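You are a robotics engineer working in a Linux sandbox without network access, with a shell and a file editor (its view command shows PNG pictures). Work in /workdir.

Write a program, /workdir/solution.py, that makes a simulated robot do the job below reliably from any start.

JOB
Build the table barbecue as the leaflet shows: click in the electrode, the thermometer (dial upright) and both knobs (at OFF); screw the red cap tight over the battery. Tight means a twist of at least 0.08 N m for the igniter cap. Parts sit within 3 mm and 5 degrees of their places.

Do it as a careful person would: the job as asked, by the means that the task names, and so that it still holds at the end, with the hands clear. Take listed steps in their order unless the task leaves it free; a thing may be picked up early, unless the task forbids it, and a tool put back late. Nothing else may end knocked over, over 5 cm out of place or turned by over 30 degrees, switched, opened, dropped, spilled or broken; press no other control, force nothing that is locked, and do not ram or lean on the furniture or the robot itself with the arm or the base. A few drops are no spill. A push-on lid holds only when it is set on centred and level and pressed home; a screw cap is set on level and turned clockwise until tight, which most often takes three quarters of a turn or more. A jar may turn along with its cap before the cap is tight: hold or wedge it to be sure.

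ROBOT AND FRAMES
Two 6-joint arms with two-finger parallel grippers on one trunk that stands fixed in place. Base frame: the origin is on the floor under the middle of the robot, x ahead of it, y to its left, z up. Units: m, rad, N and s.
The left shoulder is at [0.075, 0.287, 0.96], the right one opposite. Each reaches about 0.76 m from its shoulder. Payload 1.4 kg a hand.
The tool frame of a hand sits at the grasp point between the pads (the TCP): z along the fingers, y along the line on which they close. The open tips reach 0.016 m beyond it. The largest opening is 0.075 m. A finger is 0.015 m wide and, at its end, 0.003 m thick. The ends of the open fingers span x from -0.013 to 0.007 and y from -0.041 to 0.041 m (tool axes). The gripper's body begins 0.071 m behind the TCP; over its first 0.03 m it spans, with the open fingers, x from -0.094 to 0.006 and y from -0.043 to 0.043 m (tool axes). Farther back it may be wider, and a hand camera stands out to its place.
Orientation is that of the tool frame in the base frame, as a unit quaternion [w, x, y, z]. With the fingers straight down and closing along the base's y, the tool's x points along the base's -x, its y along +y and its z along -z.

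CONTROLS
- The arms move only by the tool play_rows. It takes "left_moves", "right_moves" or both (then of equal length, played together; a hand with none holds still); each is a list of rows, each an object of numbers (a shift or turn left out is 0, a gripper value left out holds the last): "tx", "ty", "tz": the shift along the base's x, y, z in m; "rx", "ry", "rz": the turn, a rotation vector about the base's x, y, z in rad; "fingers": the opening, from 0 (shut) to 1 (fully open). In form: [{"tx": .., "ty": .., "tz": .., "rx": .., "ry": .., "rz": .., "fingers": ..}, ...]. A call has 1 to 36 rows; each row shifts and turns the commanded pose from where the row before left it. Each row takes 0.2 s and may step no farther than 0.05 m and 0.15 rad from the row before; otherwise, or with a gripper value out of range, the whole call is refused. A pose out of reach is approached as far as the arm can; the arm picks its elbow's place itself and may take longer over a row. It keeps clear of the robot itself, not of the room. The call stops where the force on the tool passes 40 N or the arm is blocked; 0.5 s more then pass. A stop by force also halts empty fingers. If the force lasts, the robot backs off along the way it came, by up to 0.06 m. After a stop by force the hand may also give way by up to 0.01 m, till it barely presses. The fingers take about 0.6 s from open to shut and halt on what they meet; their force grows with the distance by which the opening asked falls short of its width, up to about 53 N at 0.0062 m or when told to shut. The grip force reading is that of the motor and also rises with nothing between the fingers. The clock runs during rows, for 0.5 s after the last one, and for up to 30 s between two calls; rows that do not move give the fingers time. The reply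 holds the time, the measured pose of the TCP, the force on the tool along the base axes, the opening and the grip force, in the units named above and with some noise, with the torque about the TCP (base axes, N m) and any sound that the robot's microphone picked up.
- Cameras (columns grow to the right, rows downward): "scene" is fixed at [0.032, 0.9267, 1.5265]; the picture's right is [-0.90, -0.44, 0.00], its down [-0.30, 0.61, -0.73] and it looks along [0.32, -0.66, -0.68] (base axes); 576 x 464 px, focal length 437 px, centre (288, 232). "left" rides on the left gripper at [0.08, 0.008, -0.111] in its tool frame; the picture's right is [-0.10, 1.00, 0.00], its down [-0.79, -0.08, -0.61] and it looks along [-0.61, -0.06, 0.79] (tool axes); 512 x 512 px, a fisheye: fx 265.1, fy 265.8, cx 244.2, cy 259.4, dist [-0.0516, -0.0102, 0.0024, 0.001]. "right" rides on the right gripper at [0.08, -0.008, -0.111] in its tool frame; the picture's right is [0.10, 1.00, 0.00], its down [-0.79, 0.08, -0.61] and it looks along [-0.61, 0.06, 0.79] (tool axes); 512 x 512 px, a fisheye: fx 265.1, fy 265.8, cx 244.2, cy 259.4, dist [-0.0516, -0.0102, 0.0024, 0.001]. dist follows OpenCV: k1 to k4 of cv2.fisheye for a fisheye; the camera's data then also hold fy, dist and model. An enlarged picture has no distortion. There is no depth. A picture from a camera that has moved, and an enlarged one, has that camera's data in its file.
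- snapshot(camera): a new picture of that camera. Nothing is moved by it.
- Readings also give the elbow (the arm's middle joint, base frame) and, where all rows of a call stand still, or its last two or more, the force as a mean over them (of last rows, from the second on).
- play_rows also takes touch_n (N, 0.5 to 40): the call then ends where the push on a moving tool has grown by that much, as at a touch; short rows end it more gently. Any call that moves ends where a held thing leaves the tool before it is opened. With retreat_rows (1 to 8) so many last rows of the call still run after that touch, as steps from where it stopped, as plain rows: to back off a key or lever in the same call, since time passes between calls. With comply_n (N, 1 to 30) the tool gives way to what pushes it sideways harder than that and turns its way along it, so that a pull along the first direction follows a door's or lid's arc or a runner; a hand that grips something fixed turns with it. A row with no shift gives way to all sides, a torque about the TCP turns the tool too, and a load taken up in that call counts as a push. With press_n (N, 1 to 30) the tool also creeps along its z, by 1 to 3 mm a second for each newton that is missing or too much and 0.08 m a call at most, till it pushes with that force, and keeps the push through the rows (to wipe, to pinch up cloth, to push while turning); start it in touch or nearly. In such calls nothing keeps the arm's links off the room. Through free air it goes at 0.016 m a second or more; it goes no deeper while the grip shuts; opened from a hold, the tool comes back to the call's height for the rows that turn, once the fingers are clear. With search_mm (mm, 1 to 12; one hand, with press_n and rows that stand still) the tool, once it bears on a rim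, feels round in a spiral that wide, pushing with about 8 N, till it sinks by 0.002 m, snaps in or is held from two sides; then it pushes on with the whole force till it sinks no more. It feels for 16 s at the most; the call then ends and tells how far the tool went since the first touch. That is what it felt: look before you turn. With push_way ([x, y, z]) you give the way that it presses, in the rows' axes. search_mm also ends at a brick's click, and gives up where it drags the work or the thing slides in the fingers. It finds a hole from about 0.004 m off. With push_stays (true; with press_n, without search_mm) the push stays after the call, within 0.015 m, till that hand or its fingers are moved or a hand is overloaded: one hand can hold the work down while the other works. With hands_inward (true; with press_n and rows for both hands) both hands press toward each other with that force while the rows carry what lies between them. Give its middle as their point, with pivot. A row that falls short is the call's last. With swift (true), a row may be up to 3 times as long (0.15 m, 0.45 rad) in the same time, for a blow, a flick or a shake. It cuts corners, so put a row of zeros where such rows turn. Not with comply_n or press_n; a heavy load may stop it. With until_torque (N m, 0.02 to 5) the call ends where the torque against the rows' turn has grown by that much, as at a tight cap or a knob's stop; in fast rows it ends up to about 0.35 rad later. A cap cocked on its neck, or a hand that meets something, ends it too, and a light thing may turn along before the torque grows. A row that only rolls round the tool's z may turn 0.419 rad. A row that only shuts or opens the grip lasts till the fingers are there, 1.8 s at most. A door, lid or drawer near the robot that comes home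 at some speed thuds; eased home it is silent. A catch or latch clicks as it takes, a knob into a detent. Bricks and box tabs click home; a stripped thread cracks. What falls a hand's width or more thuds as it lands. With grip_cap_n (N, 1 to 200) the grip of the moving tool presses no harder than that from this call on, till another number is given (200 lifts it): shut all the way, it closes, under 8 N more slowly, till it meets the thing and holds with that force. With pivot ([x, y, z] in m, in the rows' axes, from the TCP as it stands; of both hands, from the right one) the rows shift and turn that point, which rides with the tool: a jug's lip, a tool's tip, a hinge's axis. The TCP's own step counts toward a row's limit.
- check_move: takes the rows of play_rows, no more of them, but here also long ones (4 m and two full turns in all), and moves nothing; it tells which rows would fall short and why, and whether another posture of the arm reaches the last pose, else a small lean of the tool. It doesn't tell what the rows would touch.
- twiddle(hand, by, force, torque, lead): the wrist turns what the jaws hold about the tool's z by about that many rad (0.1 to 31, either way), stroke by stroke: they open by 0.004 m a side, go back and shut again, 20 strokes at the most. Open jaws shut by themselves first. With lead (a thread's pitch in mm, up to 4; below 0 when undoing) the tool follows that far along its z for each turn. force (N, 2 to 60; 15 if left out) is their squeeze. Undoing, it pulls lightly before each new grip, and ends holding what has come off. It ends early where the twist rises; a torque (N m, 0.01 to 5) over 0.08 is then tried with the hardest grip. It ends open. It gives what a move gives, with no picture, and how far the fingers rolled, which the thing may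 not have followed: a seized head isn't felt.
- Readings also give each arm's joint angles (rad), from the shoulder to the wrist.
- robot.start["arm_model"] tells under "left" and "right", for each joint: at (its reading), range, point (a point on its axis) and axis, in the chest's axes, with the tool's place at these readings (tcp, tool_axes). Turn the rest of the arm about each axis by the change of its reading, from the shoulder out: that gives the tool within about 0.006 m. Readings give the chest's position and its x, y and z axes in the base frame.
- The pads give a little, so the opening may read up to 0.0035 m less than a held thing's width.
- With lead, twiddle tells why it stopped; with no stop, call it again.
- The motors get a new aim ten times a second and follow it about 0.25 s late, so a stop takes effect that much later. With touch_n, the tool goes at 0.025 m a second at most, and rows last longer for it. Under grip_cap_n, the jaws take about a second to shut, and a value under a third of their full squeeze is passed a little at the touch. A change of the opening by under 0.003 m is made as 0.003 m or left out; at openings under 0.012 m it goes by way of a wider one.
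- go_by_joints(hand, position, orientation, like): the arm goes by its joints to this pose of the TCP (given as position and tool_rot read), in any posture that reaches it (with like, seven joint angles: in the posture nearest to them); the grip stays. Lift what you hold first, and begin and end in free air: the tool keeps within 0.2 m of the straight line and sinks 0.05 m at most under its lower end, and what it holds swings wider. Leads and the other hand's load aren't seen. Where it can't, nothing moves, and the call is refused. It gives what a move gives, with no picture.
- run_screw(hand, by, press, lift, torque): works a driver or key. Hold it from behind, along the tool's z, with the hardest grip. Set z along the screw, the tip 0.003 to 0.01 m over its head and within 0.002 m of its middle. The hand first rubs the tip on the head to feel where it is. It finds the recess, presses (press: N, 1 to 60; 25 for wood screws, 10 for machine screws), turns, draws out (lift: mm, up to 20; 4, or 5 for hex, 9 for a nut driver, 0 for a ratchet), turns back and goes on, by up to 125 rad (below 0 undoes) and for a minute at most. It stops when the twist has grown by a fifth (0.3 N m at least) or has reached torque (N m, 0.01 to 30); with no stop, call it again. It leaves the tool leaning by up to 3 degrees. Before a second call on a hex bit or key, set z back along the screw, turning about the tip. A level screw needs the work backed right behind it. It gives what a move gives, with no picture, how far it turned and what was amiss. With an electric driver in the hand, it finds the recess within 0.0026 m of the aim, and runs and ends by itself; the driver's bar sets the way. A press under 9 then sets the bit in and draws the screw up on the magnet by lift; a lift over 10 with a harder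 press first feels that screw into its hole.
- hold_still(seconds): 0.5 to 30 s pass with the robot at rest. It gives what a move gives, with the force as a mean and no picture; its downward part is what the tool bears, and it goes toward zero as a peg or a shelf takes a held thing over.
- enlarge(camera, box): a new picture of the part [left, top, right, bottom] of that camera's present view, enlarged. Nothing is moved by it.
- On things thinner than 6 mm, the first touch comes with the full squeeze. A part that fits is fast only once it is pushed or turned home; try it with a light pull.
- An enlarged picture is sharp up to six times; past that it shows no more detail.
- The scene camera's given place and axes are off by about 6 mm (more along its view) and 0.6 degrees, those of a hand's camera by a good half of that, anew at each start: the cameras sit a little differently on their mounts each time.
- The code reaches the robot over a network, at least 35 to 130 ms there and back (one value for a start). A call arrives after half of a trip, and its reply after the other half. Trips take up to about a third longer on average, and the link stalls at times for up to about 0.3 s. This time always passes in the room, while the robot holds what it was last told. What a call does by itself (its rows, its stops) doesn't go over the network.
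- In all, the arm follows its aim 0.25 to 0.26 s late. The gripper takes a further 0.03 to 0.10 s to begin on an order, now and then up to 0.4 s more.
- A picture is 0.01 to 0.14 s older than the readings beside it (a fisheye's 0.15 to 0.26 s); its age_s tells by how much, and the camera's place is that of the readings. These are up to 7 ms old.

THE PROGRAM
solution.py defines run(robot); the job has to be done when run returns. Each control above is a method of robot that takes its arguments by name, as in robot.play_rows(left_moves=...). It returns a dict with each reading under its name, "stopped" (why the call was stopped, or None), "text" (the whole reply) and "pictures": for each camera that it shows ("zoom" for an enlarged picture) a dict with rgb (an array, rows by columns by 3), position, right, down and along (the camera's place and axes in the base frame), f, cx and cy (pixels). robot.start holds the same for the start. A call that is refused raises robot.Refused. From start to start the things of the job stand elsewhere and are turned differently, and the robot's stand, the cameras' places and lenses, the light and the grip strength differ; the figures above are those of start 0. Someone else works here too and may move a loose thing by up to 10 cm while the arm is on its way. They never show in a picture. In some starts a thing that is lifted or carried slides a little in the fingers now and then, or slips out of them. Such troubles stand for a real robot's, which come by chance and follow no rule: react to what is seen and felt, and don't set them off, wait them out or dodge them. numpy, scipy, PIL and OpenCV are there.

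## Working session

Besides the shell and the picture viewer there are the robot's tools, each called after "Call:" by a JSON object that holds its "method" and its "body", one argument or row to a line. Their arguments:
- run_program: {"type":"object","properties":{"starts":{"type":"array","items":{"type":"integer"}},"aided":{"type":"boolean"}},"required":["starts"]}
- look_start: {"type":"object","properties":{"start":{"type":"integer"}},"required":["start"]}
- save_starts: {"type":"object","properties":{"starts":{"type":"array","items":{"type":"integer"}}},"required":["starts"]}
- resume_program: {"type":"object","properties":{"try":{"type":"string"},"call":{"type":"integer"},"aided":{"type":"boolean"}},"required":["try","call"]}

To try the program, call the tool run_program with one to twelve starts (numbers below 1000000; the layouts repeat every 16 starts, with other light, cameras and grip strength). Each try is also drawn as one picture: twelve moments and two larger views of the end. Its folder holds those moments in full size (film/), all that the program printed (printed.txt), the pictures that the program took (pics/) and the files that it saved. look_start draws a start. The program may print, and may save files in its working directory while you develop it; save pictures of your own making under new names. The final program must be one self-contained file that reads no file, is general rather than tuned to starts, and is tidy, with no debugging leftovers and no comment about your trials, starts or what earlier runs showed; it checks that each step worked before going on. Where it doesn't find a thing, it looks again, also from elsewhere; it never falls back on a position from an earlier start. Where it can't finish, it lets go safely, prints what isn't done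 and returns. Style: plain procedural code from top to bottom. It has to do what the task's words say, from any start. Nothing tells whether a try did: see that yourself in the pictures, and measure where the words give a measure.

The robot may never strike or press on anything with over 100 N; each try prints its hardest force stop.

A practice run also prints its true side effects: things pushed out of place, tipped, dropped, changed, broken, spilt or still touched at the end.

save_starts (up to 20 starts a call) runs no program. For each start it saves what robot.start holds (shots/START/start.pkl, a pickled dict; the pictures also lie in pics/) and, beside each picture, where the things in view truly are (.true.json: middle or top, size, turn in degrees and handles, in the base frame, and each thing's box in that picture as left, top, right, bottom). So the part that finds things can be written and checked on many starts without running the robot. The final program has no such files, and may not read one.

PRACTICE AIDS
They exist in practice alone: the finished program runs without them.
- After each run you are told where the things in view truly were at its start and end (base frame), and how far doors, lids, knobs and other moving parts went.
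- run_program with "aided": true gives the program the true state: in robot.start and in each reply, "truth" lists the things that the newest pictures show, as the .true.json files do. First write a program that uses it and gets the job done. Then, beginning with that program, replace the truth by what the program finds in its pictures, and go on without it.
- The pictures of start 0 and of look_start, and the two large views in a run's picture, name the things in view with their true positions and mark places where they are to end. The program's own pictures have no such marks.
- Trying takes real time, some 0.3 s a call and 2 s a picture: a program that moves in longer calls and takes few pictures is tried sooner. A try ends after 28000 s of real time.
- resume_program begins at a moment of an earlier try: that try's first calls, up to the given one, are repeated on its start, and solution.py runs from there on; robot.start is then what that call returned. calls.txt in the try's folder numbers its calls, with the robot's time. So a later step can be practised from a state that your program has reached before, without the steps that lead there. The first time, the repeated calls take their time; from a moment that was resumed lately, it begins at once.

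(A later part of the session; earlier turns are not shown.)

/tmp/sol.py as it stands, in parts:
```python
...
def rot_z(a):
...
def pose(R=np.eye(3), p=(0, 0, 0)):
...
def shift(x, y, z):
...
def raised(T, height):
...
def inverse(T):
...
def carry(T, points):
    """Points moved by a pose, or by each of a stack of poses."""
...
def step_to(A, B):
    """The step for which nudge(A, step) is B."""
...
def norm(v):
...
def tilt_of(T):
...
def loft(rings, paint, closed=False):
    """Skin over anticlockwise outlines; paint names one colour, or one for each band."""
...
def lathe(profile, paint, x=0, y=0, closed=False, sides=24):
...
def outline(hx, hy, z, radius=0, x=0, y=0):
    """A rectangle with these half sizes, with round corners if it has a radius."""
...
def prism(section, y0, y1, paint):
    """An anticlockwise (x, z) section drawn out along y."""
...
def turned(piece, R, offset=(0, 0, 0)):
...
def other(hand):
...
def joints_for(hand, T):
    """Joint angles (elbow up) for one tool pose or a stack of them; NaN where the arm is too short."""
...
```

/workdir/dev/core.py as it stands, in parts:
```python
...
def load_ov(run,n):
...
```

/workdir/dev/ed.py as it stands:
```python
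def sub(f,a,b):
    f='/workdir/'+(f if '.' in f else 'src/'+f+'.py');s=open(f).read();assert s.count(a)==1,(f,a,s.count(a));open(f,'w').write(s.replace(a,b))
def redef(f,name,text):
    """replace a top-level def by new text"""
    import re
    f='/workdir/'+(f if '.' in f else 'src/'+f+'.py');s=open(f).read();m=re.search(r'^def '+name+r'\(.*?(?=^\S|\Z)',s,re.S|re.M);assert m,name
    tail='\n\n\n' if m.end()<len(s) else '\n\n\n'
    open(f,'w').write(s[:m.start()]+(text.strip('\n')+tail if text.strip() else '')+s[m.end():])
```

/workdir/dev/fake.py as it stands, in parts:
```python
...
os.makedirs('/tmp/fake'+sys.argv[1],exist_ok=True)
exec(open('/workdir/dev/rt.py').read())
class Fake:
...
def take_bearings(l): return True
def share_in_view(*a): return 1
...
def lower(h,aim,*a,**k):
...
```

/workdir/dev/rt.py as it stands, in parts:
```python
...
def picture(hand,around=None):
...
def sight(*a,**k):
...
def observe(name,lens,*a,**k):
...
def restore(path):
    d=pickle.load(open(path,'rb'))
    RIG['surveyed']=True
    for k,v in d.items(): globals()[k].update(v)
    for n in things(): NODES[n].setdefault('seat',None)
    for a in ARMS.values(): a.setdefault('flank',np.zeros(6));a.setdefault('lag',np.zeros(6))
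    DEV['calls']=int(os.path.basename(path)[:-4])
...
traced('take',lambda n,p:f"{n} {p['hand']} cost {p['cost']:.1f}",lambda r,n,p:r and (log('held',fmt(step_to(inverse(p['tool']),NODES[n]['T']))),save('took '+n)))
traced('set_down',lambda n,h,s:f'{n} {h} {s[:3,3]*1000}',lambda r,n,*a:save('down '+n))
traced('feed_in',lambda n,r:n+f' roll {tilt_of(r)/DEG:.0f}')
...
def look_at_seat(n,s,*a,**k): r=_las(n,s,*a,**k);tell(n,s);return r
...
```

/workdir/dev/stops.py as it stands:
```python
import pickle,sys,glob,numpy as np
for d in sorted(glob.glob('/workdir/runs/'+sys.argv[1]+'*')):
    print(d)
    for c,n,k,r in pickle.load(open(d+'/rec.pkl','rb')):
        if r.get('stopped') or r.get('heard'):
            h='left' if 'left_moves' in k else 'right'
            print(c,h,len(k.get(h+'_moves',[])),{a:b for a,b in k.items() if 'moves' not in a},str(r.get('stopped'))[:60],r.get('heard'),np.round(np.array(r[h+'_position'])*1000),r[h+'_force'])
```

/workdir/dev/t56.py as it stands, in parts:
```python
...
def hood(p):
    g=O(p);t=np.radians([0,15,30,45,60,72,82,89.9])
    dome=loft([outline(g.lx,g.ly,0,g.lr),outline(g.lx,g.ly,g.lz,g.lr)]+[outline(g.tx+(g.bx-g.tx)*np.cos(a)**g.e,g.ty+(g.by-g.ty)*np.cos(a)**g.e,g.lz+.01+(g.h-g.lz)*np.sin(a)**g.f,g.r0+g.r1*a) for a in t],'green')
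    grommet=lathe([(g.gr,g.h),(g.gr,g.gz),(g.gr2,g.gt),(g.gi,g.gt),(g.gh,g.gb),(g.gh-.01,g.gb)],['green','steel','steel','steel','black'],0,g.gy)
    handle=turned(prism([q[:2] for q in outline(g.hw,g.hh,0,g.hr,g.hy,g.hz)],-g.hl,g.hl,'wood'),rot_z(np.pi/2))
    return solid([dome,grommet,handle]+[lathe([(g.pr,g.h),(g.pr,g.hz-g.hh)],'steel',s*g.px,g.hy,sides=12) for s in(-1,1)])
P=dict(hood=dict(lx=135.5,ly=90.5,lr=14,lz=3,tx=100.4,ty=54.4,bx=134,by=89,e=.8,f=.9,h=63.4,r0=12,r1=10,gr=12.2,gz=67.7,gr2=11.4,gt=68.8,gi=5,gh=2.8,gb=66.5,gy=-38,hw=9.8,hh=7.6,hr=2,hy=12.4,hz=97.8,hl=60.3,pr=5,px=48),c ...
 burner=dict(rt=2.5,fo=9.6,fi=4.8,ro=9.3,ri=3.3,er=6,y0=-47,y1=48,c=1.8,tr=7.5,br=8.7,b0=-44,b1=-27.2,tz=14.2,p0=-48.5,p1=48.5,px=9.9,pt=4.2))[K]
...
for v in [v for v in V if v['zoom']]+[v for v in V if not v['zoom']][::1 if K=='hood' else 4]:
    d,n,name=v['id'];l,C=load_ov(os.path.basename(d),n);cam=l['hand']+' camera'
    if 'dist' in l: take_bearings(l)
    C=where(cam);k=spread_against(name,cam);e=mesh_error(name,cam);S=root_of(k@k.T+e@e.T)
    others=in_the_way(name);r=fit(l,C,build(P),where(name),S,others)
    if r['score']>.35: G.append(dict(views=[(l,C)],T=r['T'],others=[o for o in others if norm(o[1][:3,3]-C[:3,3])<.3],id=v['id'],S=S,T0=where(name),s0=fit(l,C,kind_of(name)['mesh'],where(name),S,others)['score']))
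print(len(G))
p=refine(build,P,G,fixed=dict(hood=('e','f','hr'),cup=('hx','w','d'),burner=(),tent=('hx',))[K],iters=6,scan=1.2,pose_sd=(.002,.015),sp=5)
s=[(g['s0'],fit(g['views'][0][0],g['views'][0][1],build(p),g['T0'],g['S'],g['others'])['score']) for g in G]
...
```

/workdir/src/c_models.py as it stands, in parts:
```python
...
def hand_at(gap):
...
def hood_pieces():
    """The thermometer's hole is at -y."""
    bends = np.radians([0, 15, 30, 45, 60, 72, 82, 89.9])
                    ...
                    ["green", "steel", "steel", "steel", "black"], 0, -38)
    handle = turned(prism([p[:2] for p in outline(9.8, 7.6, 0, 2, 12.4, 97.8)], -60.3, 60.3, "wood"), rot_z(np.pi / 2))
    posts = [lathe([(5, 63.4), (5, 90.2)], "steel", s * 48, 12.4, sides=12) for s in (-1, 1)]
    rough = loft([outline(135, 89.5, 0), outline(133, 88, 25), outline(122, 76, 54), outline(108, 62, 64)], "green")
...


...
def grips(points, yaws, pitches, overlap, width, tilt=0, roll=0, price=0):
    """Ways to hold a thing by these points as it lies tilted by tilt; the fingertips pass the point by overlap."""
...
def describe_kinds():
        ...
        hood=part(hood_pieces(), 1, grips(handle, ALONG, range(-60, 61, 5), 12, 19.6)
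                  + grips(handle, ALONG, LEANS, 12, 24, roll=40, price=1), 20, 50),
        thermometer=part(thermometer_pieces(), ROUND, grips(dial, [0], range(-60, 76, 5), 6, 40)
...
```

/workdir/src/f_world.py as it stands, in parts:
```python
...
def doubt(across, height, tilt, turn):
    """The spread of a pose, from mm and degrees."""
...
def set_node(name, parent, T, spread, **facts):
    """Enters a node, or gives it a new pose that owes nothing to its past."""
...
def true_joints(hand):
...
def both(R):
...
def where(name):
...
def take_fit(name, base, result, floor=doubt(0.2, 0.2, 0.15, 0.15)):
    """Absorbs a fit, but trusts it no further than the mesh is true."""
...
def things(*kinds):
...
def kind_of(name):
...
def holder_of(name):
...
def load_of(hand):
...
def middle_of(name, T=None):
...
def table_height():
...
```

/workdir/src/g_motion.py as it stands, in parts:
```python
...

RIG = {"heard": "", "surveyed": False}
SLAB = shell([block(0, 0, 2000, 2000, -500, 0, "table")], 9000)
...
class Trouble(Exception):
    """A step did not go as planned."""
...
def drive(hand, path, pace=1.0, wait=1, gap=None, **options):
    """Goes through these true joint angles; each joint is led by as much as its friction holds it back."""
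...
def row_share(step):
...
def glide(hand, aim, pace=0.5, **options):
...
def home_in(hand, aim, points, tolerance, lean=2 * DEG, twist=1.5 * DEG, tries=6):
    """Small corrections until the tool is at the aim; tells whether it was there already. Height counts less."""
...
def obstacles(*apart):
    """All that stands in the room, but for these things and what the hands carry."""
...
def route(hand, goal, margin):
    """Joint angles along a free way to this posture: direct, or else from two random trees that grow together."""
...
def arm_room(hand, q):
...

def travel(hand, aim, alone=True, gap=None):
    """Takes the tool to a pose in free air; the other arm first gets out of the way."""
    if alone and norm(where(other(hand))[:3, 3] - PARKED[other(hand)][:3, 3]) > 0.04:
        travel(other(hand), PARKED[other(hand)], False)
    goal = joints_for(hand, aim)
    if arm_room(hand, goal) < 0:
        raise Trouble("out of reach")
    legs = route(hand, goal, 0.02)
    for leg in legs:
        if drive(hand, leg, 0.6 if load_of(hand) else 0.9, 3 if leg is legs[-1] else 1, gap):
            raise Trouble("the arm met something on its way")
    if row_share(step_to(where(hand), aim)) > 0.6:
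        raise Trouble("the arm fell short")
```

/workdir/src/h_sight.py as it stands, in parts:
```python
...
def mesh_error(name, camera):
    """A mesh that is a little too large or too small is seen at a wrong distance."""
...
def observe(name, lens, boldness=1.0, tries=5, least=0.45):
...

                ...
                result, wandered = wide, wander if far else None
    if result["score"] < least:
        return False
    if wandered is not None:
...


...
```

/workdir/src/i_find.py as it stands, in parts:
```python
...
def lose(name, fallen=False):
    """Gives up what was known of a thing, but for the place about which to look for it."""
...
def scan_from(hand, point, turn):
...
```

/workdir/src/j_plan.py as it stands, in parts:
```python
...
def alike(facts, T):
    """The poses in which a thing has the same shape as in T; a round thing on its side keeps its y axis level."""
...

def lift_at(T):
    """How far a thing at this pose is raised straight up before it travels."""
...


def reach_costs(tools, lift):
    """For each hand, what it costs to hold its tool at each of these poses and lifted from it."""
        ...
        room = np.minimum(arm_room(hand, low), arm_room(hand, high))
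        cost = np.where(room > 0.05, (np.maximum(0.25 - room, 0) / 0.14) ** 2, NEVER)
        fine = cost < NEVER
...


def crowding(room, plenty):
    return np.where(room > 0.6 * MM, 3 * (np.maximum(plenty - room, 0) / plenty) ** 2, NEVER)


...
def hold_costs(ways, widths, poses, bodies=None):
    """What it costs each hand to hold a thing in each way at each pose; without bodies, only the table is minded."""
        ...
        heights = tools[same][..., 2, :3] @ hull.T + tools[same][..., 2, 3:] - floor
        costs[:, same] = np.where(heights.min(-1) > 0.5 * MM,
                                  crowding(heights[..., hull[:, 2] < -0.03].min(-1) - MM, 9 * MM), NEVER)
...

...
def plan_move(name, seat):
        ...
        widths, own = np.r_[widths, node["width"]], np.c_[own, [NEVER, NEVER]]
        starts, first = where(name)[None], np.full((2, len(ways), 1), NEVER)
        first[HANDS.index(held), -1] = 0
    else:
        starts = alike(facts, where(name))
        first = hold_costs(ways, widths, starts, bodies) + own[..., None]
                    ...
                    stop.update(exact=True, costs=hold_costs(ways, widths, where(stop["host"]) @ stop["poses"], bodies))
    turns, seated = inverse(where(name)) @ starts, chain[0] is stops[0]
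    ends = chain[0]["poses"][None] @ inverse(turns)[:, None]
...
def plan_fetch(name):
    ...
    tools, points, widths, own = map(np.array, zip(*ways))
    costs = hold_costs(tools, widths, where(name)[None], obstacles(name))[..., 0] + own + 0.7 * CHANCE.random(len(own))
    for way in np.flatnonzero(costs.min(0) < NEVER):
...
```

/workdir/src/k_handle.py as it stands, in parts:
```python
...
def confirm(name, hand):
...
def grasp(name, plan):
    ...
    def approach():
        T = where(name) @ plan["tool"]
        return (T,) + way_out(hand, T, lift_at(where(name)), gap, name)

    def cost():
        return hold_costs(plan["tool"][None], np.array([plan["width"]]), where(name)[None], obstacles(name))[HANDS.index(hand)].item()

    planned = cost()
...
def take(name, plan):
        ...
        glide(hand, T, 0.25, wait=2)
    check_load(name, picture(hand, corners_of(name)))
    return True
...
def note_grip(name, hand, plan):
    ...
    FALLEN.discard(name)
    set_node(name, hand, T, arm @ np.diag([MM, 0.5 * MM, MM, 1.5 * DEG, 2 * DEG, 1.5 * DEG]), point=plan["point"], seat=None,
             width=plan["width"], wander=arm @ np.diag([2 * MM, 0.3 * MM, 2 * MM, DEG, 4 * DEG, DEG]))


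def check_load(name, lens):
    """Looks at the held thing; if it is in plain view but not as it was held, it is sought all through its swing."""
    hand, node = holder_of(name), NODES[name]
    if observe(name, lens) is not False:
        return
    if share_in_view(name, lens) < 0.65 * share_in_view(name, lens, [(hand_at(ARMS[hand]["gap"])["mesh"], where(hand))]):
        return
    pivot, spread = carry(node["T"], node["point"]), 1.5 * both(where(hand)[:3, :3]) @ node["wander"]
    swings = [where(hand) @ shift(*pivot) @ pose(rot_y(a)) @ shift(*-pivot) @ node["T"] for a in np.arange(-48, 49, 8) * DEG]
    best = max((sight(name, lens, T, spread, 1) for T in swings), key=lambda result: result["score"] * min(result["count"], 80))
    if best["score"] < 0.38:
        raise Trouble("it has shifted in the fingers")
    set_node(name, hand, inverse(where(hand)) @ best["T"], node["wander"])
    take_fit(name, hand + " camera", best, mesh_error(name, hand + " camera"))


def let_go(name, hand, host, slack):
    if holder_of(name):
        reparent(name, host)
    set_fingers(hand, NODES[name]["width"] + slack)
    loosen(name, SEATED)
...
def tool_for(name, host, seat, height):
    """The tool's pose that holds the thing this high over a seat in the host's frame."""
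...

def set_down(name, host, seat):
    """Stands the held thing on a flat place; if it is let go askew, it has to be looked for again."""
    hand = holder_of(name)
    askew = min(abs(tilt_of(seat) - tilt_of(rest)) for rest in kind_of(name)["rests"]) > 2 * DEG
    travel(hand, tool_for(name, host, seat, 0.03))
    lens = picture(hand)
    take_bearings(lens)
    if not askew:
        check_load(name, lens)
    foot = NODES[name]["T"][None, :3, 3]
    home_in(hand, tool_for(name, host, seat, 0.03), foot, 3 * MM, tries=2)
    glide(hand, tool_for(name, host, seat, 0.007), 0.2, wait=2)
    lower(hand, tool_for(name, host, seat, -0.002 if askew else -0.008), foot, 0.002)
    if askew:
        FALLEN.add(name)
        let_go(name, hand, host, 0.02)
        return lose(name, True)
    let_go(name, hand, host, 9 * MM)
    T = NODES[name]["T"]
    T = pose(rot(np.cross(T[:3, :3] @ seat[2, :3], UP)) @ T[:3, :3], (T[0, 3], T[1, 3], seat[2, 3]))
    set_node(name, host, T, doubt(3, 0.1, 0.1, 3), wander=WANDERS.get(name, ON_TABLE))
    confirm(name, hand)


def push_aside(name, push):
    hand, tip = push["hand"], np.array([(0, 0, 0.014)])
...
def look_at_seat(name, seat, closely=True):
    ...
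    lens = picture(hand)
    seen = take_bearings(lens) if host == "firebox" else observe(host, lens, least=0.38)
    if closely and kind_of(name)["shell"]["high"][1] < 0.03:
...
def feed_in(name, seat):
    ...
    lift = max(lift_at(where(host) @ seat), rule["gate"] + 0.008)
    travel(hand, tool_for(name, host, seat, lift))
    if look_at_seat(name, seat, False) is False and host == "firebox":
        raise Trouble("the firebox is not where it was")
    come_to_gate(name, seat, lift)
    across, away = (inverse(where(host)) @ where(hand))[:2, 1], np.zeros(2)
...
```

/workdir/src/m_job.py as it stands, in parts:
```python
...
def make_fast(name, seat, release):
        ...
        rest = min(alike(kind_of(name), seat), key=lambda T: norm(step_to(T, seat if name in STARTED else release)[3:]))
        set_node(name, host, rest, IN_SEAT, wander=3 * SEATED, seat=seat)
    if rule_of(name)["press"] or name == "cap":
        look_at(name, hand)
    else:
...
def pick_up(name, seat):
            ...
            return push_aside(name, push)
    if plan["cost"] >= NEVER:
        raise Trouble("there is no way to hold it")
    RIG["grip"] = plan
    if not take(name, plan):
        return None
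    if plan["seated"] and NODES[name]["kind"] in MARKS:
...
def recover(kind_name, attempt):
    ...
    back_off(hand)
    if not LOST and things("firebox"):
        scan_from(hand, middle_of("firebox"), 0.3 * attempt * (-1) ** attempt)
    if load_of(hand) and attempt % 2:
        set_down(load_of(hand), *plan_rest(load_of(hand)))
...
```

View /workdir/v/a.png

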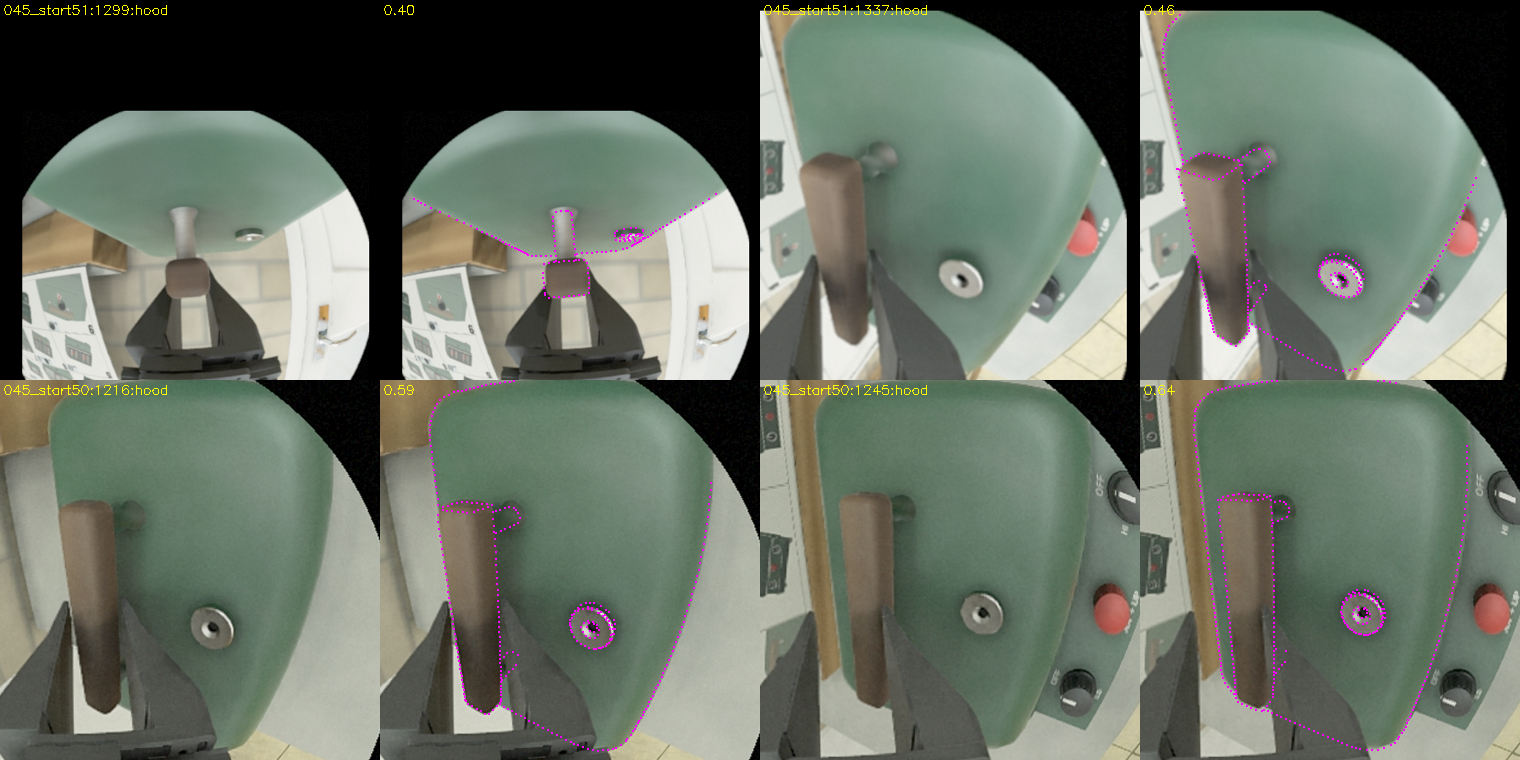

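```bash
cd /workdir; grep -n "def load_ov" -A8 dev/core.py; cat > /tmp/e.py <<'E'
exec(open('/workdir/dev/ed.py').read())
sub('dev/t56.py',"d,n,name=v['id'];l,C=load_ov(os.path.basename(d),n);cam=l['hand']+' camera'\n","d,n,name=v['id'];l,C=load_ov(os.path.basename(d),n);cam=l['hand']+' camera'\n    if K=='hood' and (norm(middle_of(name)-C[:3,3])>.24 and n%3 or int(os.path.basename(d)[:3])<28 or v['score']<.4): continue\n    for t in things(): NODES[t].setdefault('seat',None)\n")
sub('dev/t56.py',"lathe([(g.pr,g.h),(g.pr,g.hz-g.hh)],'steel'","lathe([(g.pf,g.h),(g.pr,g.pz),(g.pr2,g.hz-g.hh)],'steel'")
sub('dev/t56.py',"hr=2,hy=12.4,hz=97.8,hl=60.3,pr=5,","hr=3.5,hy=12.4,hz=97.8,hl=60.3,pr=4.8,pr2=4.5,pf=7,pz=70,hb=1.5,")
sub('dev/t56.py',"handle=turned(prism([q[:2] for q in outline(g.hw,g.hh,0,g.hr,g.hy,g.hz)],-g.hl,g.hl,'wood'),rot_z(np.pi/2))","handle=turned(loft([outline(g.hw-i,g.hh-i,z,g.hr-.5*i,g.hy,g.hz) for i,z in((g.hb,-g.hl),(0,g.hb-g.hl),(0,g.hl-g.hb),(g.hb,g.hl))],'wood'),np.array([[0,0,1],[1,0,0],[0,1,0.]]))")
sub('dev/t56.py',"hood=('e','f','hr')","hood=('e','f','hb')")
E
python /tmp/e.py; time timeout 560 python dev/t56.py hood 2>&1 | tail -12 | cut -c1-900
```

```text
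73:def load_ov(run,n):
74-    l,st=pickle.load(open(glob.glob(f'/workdir/runs/{run}*')[0]+f'/ov/{n:04d}.pkl','rb'))
75-    NODES.clear()
76-    for k,v in pickle.loads(st).items(): globals()[k].update(v)
77-    for a in ARMS.values(): a.setdefault('lag',np.zeros(6));a.setdefault('flank',np.zeros(6))
78-    return l,where(l['hand']+' camera')
79-def crop_of(l,C,name_or_pts,bodies=(),size=600,gamma=.7,pad=8):
80-    u=project(l,carry(inverse(C),corners_of(name_or_pts) if isinstance(name_or_pts,str) else name_or_pts));m=(u.max(0)+u.min(0))/2;h=np.ptp(u,axis=0).max()/2+pad;s=size/2/h
81-    im=cv2.warpAffine(l['rgb'],np.array([[s,0,size/2-s*m[0]+s/2-.5],[0,s,size/2-s*m[1]+s/2-.5]]),(size,size),flags=cv2.INTER_CUBIC);im=(255*(im/255)**gamma).astype(np.uint8);B=inverse(C)
117
0 0.566 0.29 3.62 | 1 0.561 0.35 0.91 | 2 0.557 0.32 1.31 | 3 0.557 0.3 0.71 | 4 0.558 0.32 0.38 | 5 0.562 0.32 0.3 | 
dict(lx=133.05,ly=89.02,lr=11.96,lz=-3.74,tx=101.57,ty=55.47,bx=133.38,by=88.96,e=0.8,f=0.9,h=63.8,r0=8.24,r1=12.21,gr=11.46,gz=68.08,gr2=12.72,gt=69.13,gi=4.32,gh=2.19,gb=67.71,gy=-37.88,hw=9.96,hh=7.95,hr=3.73,hy=12.59,hz=98.2,hl=60.31,pr=5.08,pr2=4.74,pf=8.28,pz=68.86,hb=1.5,px=47.98)
[0.5502 0.5487] [0.3465 0.3225]
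[[0.68 0.65 0.68 0.64 0.67 0.6  0.66 0.63 0.68 0.57 0.65 0.59 0.64 0.58 0.62 0.6  0.57 0.51 0.49 0.51 0.52 0.5  0.6  0.61 0.59 0.61 0.61 0.59 0.58 0.6  0.55 0.58 0.59
  0.57 0.53 0.58 0.52 0.59 0.57 0.58 0.59 0.57 0.59 0.56 0.51 0.49 0.56 0.56 0.54 0.55 0.52 0.52 0.37 0.38 0.36 0.35 0.35 0.36 0.64 0.6  0.6  0.52 0.55 0.55 0.55 0.54
  0.55 0.55 0.54 0.55 0.54 0.48 0.55 0.56 0.54 0.51 0.54 0.53 0.48 0.54 0.54 0.57 0.56 0.48 0.54 0.52 0.5  0.68 0.62 0.65 0.64 0.56 0.59 0.45 0.59 0.63 0.59 0.6  0.59
  0.64 0.65 0.53 0.52 0.43 0.49 0.5  0.45 0.4  0.45 0.53 0.52 0.54 0.54 0.48 0.46 0.46 0.49]
 [0.62 0.59 0.63 0.59 0.56 0.57 0.63 0.56 0.64 0.57 0.58 0.58 0.63 0.6  0.6  0.62 0.59 0.5  0.51 0.51 0.53 0.53 0.59 0.59 0.64 0.6  0.61 0.62 0.6  0.63 0.62 0.62 0.58
  0.62 0.56 0.58 0.57 0.56 0.57 0.58 0.56 0.62 0.59 0.52 0.51 0.49 0.6  0.59 0.53 0.5  0.52 0.48 0.39 0.39 0.34 0.35 0.36 0.32 0.57 0.61 0.59 0.58 0.56 0.57 0.57 0.58
  0.56 0.58 0.54 0.57 0.55 0.56 0.51 0.57 0.52 0.52 0.55 0.54 0.45 0.51 0.52 0.56 0.53 0.49 0.49 0.56 0.5  0.6  0.61 0.64 0.63 0.6  0.63 0.42 0.6  0.61 0.6  0.6  0.6
  0.64 0.63 0.51 0.51 0.42 0.5  0.46 0.41 0.43 0.44 0.51 0.47 0.58 0.57 0.5  0.51 0.49 0.53]]
real	0m36.923s
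user	0m36.605s
sys	0m0.292s
```

```bash
cd /workdir; cat > /tmp/e.py <<'E'
exec(open('/workdir/dev/ed.py').read())
sub('c_models','outline(9.8, 7.6, 0, 2, 12.4, 97.8)','outline(9.9, 7.9, 0, 3.5, 12.4, 98)')
sub('c_models','lathe([(5, 63.4), (5, 90.2)], "steel", s * 48, 12.4, sides=12)','lathe([(7.5, 63.4), (5, 69), (4.7, 90.2)], "steel", s * 48, 12.4, sides=12)')
sub('c_models','grips(handle, ALONG, LEANS, 12, 24, roll=40, price=1)','grips(handle, ALONG, LEANS, 12, 23, roll=40, price=2)')
sub('h_sight','    if result["score"] < least:\n','    if result["score"] < least * (0.8 if name == "hood" else 1):\n')
sub('k_handle','observe(host, lens, least=0.38)','observe(host, lens)')
sub('g_motion','RIG = {"heard": "", "surveyed": False}','RIG = {"heard": "", "surveyed": False, "daring": 0.0}')
redef('g_motion','travel','''
def travel(hand, aim, alone=True, gap=None):
    """Takes the tool to a pose in free air; the other arm first gets out of the way. A heavy load makes the arm sag."""
    if alone and norm(where(other(hand))[:3, 3] - PARKED[other(hand)][:3, 3]) > 0.04:
        travel(other(hand), PARKED[other(hand)], False)
    goal, load = joints_for(hand, aim), load_of(hand)
    if arm_room(hand, goal) < 0:
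        raise Trouble("out of reach")
    legs = route(hand, goal, 0.035 if load and (load == "hood" or NODES[load]["astray"]) else 0.02)
    for leg in legs:
        if drive(hand, np.vstack([true_joints(hand), leg[1:]]), 0.6 if load else 0.9, 3 if leg is legs[-1] else 1, gap):
            raise Trouble("the arm met something on its way")
    if row_share(step_to(where(hand), aim)) > (0.9 if load == "hood" else 0.6):
        raise Trouble("the arm fell short")
''')
sub('k_handle','''point=plan["point"], seat=None,
             width=plan["width"], wander''','''point=plan["point"], seat=None,
             astray=False, width=plan["width"], wander''')
redef('k_handle','check_load','''
def check_load(name, lens):
    """Looks at the held thing; if it is in plain view but not as it was held, it is sought in all the ways that it can
    swing or roll between the pads."""
    hand, node = holder_of(name), NODES[name]
    if observe(name, lens) is not False:
        return
    if share_in_view(name, lens) < 0.65 * share_in_view(name, lens, [(hand_at(ARMS[hand]["gap"])["mesh"], where(hand))]):
        return
    axes = [np.eye(3)[1]] + [node["T"][:3, k] for k, kind_name in enumerate(("hood", "burner")) if node["kind"] == kind_name]
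    pivot, spread = carry(node["T"], node["point"]), 1.5 * both(where(hand)[:3, :3]) @ node["wander"]
    swings = [where(hand) @ pose(rot(a * axis), pivot) @ shift(*-pivot) @ node["T"]
              for axis in axes for a in np.arange(-56, 57, 8) * DEG]
    best = max((sight(name, lens, T, spread, 1) for T in swings), key=lambda result: result["score"] * min(result["count"], 80))
    if best["score"] < (0.33 if name == "hood" else 0.38):
        node["astray"] = True
        raise Trouble("it has shifted in the fingers")
    set_node(name, hand, inverse(where(hand)) @ best["T"], node["wander"])
    take_fit(name, hand + " camera", best, mesh_error(name, hand + " camera"))
''')
redef('k_handle','set_down','''
def set_down(name, host, seat):
    """Stands the held thing on a flat place; if it is let go askew, or not as it was believed to be held, it has to be
    looked for again."""
    hand, astray, foot = holder_of(name), NODES[name]["astray"], NODES[name]["T"][None, :3, 3]
    askew = min(abs(tilt_of(seat) - tilt_of(rest)) for rest in kind_of(name)["rests"]) > 2 * DEG
    travel(hand, tool_for(name, host, seat, 0.03))
    lens = picture(hand)
    take_bearings(lens)
    if not astray:
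        if not askew:
            check_load(name, lens)
        home_in(hand, tool_for(name, host, seat, 0.03), foot, 3 * MM, tries=2)
        glide(hand, tool_for(name, host, seat, 0.007), 0.2, wait=2)
    lower(hand, tool_for(name, host, seat, -0.002 if askew else -0.008), foot, 0.004 if astray else 0.002)
    if askew or astray:
        FALLEN.add(name)
        let_go(name, hand, host, 0.02)
        return lose(name, True)
    let_go(name, hand, host, 9 * MM)
    T = NODES[name]["T"]
    T = pose(rot(np.cross(T[:3, :3] @ seat[2, :3], UP)) @ T[:3, :3], (T[0, 3], T[1, 3], seat[2, 3]))
    set_node(name, host, T, doubt(3, 0.1, 0.1, 3), wander=WANDERS.get(name, ON_TABLE))
    confirm(name, hand)
''')
sub('k_handle','''    travel(hand, tool_for(name, host, seat, lift))
    if look_at_seat(name, seat, False) is False and host == "firebox":
        raise Trouble("the firebox is not where it was")
''','''    above = np.array([tool_for(name, host, seat, lift + extra) for extra in (0.03, 0.02, 0.01, 0)])
    travel(hand, above[np.argmin(reach_costs(above, 0)[HANDS.index(hand)] + np.arange(4))])
    if look_at_seat(name, seat, False) is False and host == "firebox":
        raise Trouble("the firebox is not where it was")
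    glide(hand, tool_for(name, host, seat, lift), 0.2, wait=2)
''')
sub('m_job','if load_of(hand) and attempt % 2:','if load_of(hand) and (attempt % 2 or NODES[load_of(hand)]["astray"]):')
sub('m_job','''    if not LOST and things("firebox"):
''','''    if not LOST and things("firebox") and load_of(hand) != "hood":
''')
# daring
sub('j_plan','np.where(room > 0.05, (np','np.where(room > 0.05 - 0.03 * RIG["daring"], (np')
sub('j_plan','np.where(room > 0.6 * MM, 3','np.where(room > (0.6 - 2 * RIG["daring"]) * MM, 3')
sub('j_plan','np.where(heights.min(-1) > 0.5 * MM,','np.where(heights.min(-1) > (0.5 - 3 * RIG["daring"]) * MM,')
sub('j_plan','starts = alike(facts, where(name))','starts = alike(facts, standing(name))')
sub('j_plan','turns, seated = inverse(where(name)) @ starts,','turns, seated = inverse(standing(name)) @ starts,')
sub('j_plan','starts, first = where(name)[None], np.full','starts, first = standing(name)[None], np.full')
sub('j_plan','hold_costs(tools, widths, where(name)[None], obstacles(name))','hold_costs(tools, widths, standing(name)[None], obstacles(name))')
sub('j_plan','def lift_at(T):','''def standing(name):
    """A thing's pose, raised if it is believed to reach into the table."""
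    return raised(where(name), max(table_height() - carry(where(name), kind_of(name)["shell"]["dots"])[:, 2].min(), 0))


def lift_at(T):''')
sub('k_handle','''        T = where(name) @ plan["tool"]
        return (T,)''','''        T = standing(name) @ plan["tool"]
        return (T,)''')
sub('k_handle','''        return hold_costs(plan["tool"][None], np.array([plan["width"]]), where(name)[None], obstacles(name))[HANDS.index(hand)].item()
''','''        costs = hold_costs(plan["tool"][None], np.array([plan["width"]]), standing(name)[None], obstacles(name))
        return costs[HANDS.index(hand), 0, 0]
''')
sub('m_job','''    if plan["cost"] >= NEVER:
        raise Trouble("there is no way to hold it")
''','''    if plan["cost"] >= NEVER:
        RIG["daring"] = min(RIG["daring"] + 0.35, 1)
        scan_from(HANDS[int(middle_of(name)[1] < -0.03)], middle_of(name), CHANCE.uniform(-0.6, 0.6))
        raise Trouble("there is no way to hold it")
''')
sub('m_job','''        set_node(name, host, rest, IN_SEAT, wander=3 * SEATED, seat=seat)
''','''        set_node(name, host, rest, IN_SEAT, wander=3 * SEATED, seat=seat)
        RIG["daring"] = 0.0
''')
sub('dev/rt.py',"for n in things(): NODES[n].setdefault('seat',None)","for n in things(): NODES[n].setdefault('seat',None);NODES[n].setdefault('astray',False)")
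E
python /tmp/e.py; python dev/seaterr.py 045; python dev/stops.py 045 | cut -c1-200; W=200 ./lg 045_start50 256 300 | grep -vE ' > |home_in|friction' | cut -c1-200;  W=200 ./lg 045_start51 577 640 | grep -vE ' > |home_in|friction|see ' 
```

```text
045_start50 elel [0.4 0. -0.3]; cupl [0.5 0.7 -1.8]; bur1l [0.8 1. -0.5]; bur2l [0.2 0.4 -0.2]; ten1l [-0.1 0.6 -0.2]; ten3l [0.3 -0.3 2. ]; ten2l [-0.3 -0.2 5.4]; gra1l [0.5 0.2 2.2]; gra2l [0.2 0.3 0. ]; kno1l [0. 1.9 0.2]; kno2l [1.6 0.1 -0.1]; batl [2.9 -0.2 -1.2]; capl [0.6 0.3 -1.4]; hool [0. 2.1 1.4]
045_start51 elel [0.6 -0.8 0.4]; cupl [0.7 -0.3 0.4]; bur2l [0.7 1.5 -0.6]; bur1l [0.6 -0.2 -0.8]; ten1l [0.5 -0.4 0.8]; ten2l [0.3 0.4 1.7]; ten3l [-0.8 -0.6 2.9]; gra1l [-0.7 0.8 0.8]; gra2l [-0.5 0.7 0.8]; kno1l [0.7 0.4 0.2]; kno2r [-3.  1.8 0.6]; batl [-0.7 -0.8 0. ]; capl [0.2 -0.3 -1.1]
/workdir/runs/045_start50
212 left 15 {'press_n': 20, 'push_way': [0, 0, -1]} None snap [537. 304. 804.] [-4.8, -4.7, 19.6]
272 right 3 {} stopped in row 3 (right hand): the held thing left the tool; None [ 564. -103.  821.] [1.1, 0.5, -1.4]
886 left 15 {'press_n': 20, 'push_way': [0, 0, -1]} None snap [412. 330. 858.] [3.0, -0.9, 20.0]
954 left 15 {'press_n': 20, 'push_way': [0, 0, -1]} None snap [416. 170. 851.] [-2.6, 4.3, 19.6]
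/workdir/runs/045_start51
77 left 2 {'grip_cap_n': 200} None thud [393. 313. 928.] [0.6, -0.4, 0.0]
194 left 15 {'press_n': 20, 'push_way': [0, 0, -1]} None snap [554. 255. 795.] [-7.5, 1.8, 18.6]
609 left 6 {} stopped in row 5 (left hand): the held thing left the tool;  None [599.  11. 874.] [2.0, -1.8, -0.1]
923 left 15 {'press_n': 20, 'push_way': [0, 0, -1]} None snap [434. 284. 854.] [-0.3, -4.3, 19.9]
978 right 15 {'press_n': 20, 'push_way': [0, 0, -1]} None snap [444. 105. 848.] [-3.0, -7.5, 20.4]
1375 left 8 {} stopped in row 6 (left hand): the force on the tool passed i None [392. 422. 857.] [-0.5, -1.3, -1.2]
1378 left 5 {} stopped in row 2 (left hand): the force on the tool passed i None [522. 228. 998.] [-5.9, 3.7, 8.7]
1381 left 7 {} stopped in row 6 (left hand): the force on the tool passed i None [ 527.  223. 1001.] [-6.2, 3.7, 7.1]
 256 453 see cup 256 Z True 0.72 264 0.4 -0.5 -0.2 |-0.1 0.4 -0.2
 256 453 see cup 255 W True 0.77 280 -0.1 0.2 -0.1 |-0.0 -0.1 -0.0
 256 453 SEAT cup believed -0.4 -1.8 -0.5 |-0.1 -1.6 179.9 true [-0.5 -1.6 0.5] tilt 0 yaw 0
 256 453 SAVE put cup real 309
 256 453 TAKE burner 1 right cost 4.0
 256 453 TRAVEL right [562. -105. 788.] tilt 25
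 256 453 TRAVEL left [220. 480. 970.] tilt 0
 259 465 see firebox 259 W True 0.62 129 -4.9 -1.3 -4.3 |-0.4 0.3 0.5
 259 465 see burner 1 259 W True 0.72 209 0.3 -1.2 0.9 |-0.2 -0.1 -0.5
 260 465 see burner 1 260 Z True 0.75 210 0.3 0.2 0.3 |-0.0 -0.1 -0.1
 263 468 see burner 1 263 Z True 0.74 235 -0.7 0.7 -0.4 |0.1 0.1 -0.0
 267 473 lower 3 calls [-0.4 -0.2 11.2] -> [-0.5 0.5 0.] rot [-0.3 0.3 0.6]
 271 478 see burner 1 271 Z True 0.72 228 -0.1 0.3 0.4 |0.2 0.1 -0.5
 271 478 held -0.3 0.3 -0.1 |0.1 -0.2 0.6
 271 478 SAVE took burner 1 real 321
 271 478 SET_DOWN burner 1 table [365. 30. -0.]
 271 478 TRAVEL right [361. 28. 789.] tilt 25
 272 479 LOSE burner 1
 272 479 TROUBLE travel it slipped out
 272 479 TROUBLE set_down it slipped out
 272 479 PRINT burner: it slipped out
 272 479 RECOVER burner
 272 479 BACK_OFF right
 277 486 SEARCH ['firebox']
 277 486 FIND_FALLEN burner 1
 277 486 TRAVEL right [542. -103. 909.] tilt 23
 279 488 see firebox 279 W True 0.59 521 -1.1 1.5 1.7 |0.2 0.0 0.1
 279 488 see stand 279 W True 0.80 126 0.0 -0.6 -1.6 |0.0 0.2 -0.2
 279 488 see tent 1 279 W True 0.67 226 0.4 0.1 0.0 |-0.0 -0.1 0.0
 279 488 see tent 3 279 W True 0.66 226 0.8 -0.0 -0.0 |-0.0 -0.1 -0.0
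 279 488 see burner 2 279 W True 0.72 228 0.6 -0.2 0.6 |-0.1 -0.1 -0.1
 280 488 TRAVEL right [519. -40. 923.] tilt 29
 282 503 see firebox 282 W True 0.61 580 3.1 -0.3 0.9 |0.1 -0.2 -0.2
 282 503 see stand 282 W True 0.81 103 0.2 -0.5 -0.3 |-0.0 0.0 -0.0
 282 503 see tent 1 282 W True 0.64 221 -0.3 -0.3 -0.1 |-0.0 0.0 -0.1
 282 503 see tent 3 282 W True 0.71 222 0.4 -0.1 -0.1 |-0.0 -0.0 0.0
 283 503 TRAVEL right [514. -203. 925.] tilt 29
 285 518 see firebox 285 W True 0.62 312 -2.5 1.2 1.1 |0.1 -0.0 0.3
 285 518 see stand 285 W True 0.75 180 -0.7 0.1 -2.3 |0.1 0.3 -0.1
 286 518 fallen burner 1 m 0.96 r 1.32 pool 14 at [576.7 -107.6 750.8] tilt 1 true [([0.574, -0.108, 0.751], 0), ([0.664, -0.204, 0.751], 0)]
 286 518 TAKE burner 1 right cost 4.3
 286 518 TRAVEL right [571. -109. 788.] tilt 35
 288 541 see firebox 288 W True 0.71 140 -5.4 -0.9 -4.3 |-0.4 0.2 0.5
 288 541 see burner 1 288 W True 0.71 188 0.2 -1.6 0.1 |-0.0 0.0 -0.9
 289 541 see burner 1 289 Z True 0.70 233 0.2 0.3 0.2 |0.1 -0.0 0.2
 291 543 see burner 1 291 Z True 0.64 252 -0.4 -0.1 0.0 |-0.0 0.1 0.2
 294 547 lower 3 calls [0.2 -0.2 11.9] -> [-0.1 0.3 -0.7] rot [-0.1 -0. 0.1]
 298 552 see burner 1 298 Z True 0.63 270 -0.6 0.2 -0.2 |-0.0 0.1 0.0
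 298 552 held 0.6 0.4 -1.0 |-0.0 0.2 -0.0
 298 552 SAVE took burner 1 real 394
 298 552 SET_DOWN burner 1 table [365. 30. -0.]
 298 552 TRAVEL right [361. 27. 788.] tilt 35
 577 856 SEAT tent 2 believed 0.3 -1.5 0.0 |0.2 -1.0 0.4 true [-0.5 0.1 0.] tilt 0 yaw -180
 577 856 SAVE put tent 2 real 552
 577 856 PUSH_ASIDE tent 3
 577 856 TRAVEL right [602. 50. 796.] tilt 46
 577 856 TRAVEL left [220. 480. 970.] tilt 0
 588 877 lower 3 calls [-1.7 -0.9 10.5] -> [-0.4 -0. 0.1] rot [-0.1 0.1 -0.1]
 591 882 TAKE tent 3 left cost 5.7
 591 882 TRAVEL left [595. 1. 786.] tilt 45
 591 882 TRAVEL right [230. -490. 890.] tilt 0
 604 905 lower 5 calls [0.1 0.1 13.9] -> [-0.1 -0.4 0.3] rot [0.2 0.2 -0.6]
 608 909 held 0.9 0.1 -0.1 |-0.2 0.1 -0.9
 608 909 SAVE took tent 3 real 579
 608 909 SET_DOWN tent 3 table [315. 5. -0.]
 608 909 TRAVEL left [315. 25. 787.] tilt 45
 609 912 LOSE tent 3
 609 912 TROUBLE travel it slipped out
 609 912 TROUBLE set_down it slipped out
 609 912 PRINT tent: it slipped out
 609 912 RECOVER tent
 609 912 BACK_OFF left
 611 914 SEARCH ['firebox', 'tent 1', 'tent 2', 'tent 3']
 611 914 FIND_FALLEN tent 3
 611 914 TRAVEL left [569. 21. 902.] tilt 34
 614 916 TRAVEL left [553. 115. 924.] tilt 29
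 617 930 TRAVEL left [520. -25. 946.] tilt 34
 620 943 fallen tent 3 m 1.08 r 1.33 pool 18 at [614.1 14.4 750.1] tilt 0 true [([0.608, 0.013, 0.751], 0), ([0.561, 0.123, 0.823], 0), ([0.56, 0.203, 0.823], 0)]
 620 943 TAKE tent 3 left cost 7.6
 620 943 TRAVEL left [634. 2. 787.] tilt 45
 632 983 lower 3 calls [0. -0.8 10.8] -> [-0.2 1.5 -0.2] rot [0.3 0.8 -0.2]
 636 988 held 2.3 0.0 -1.0 |-0.1 0.5 -0.4
 636 988 SAVE took tent 3 real 660
 636 988 SET_DOWN tent 3 table [315. 55. 0.]
 636 988 TRAVEL left [315. 32. 788.] tilt 45
```

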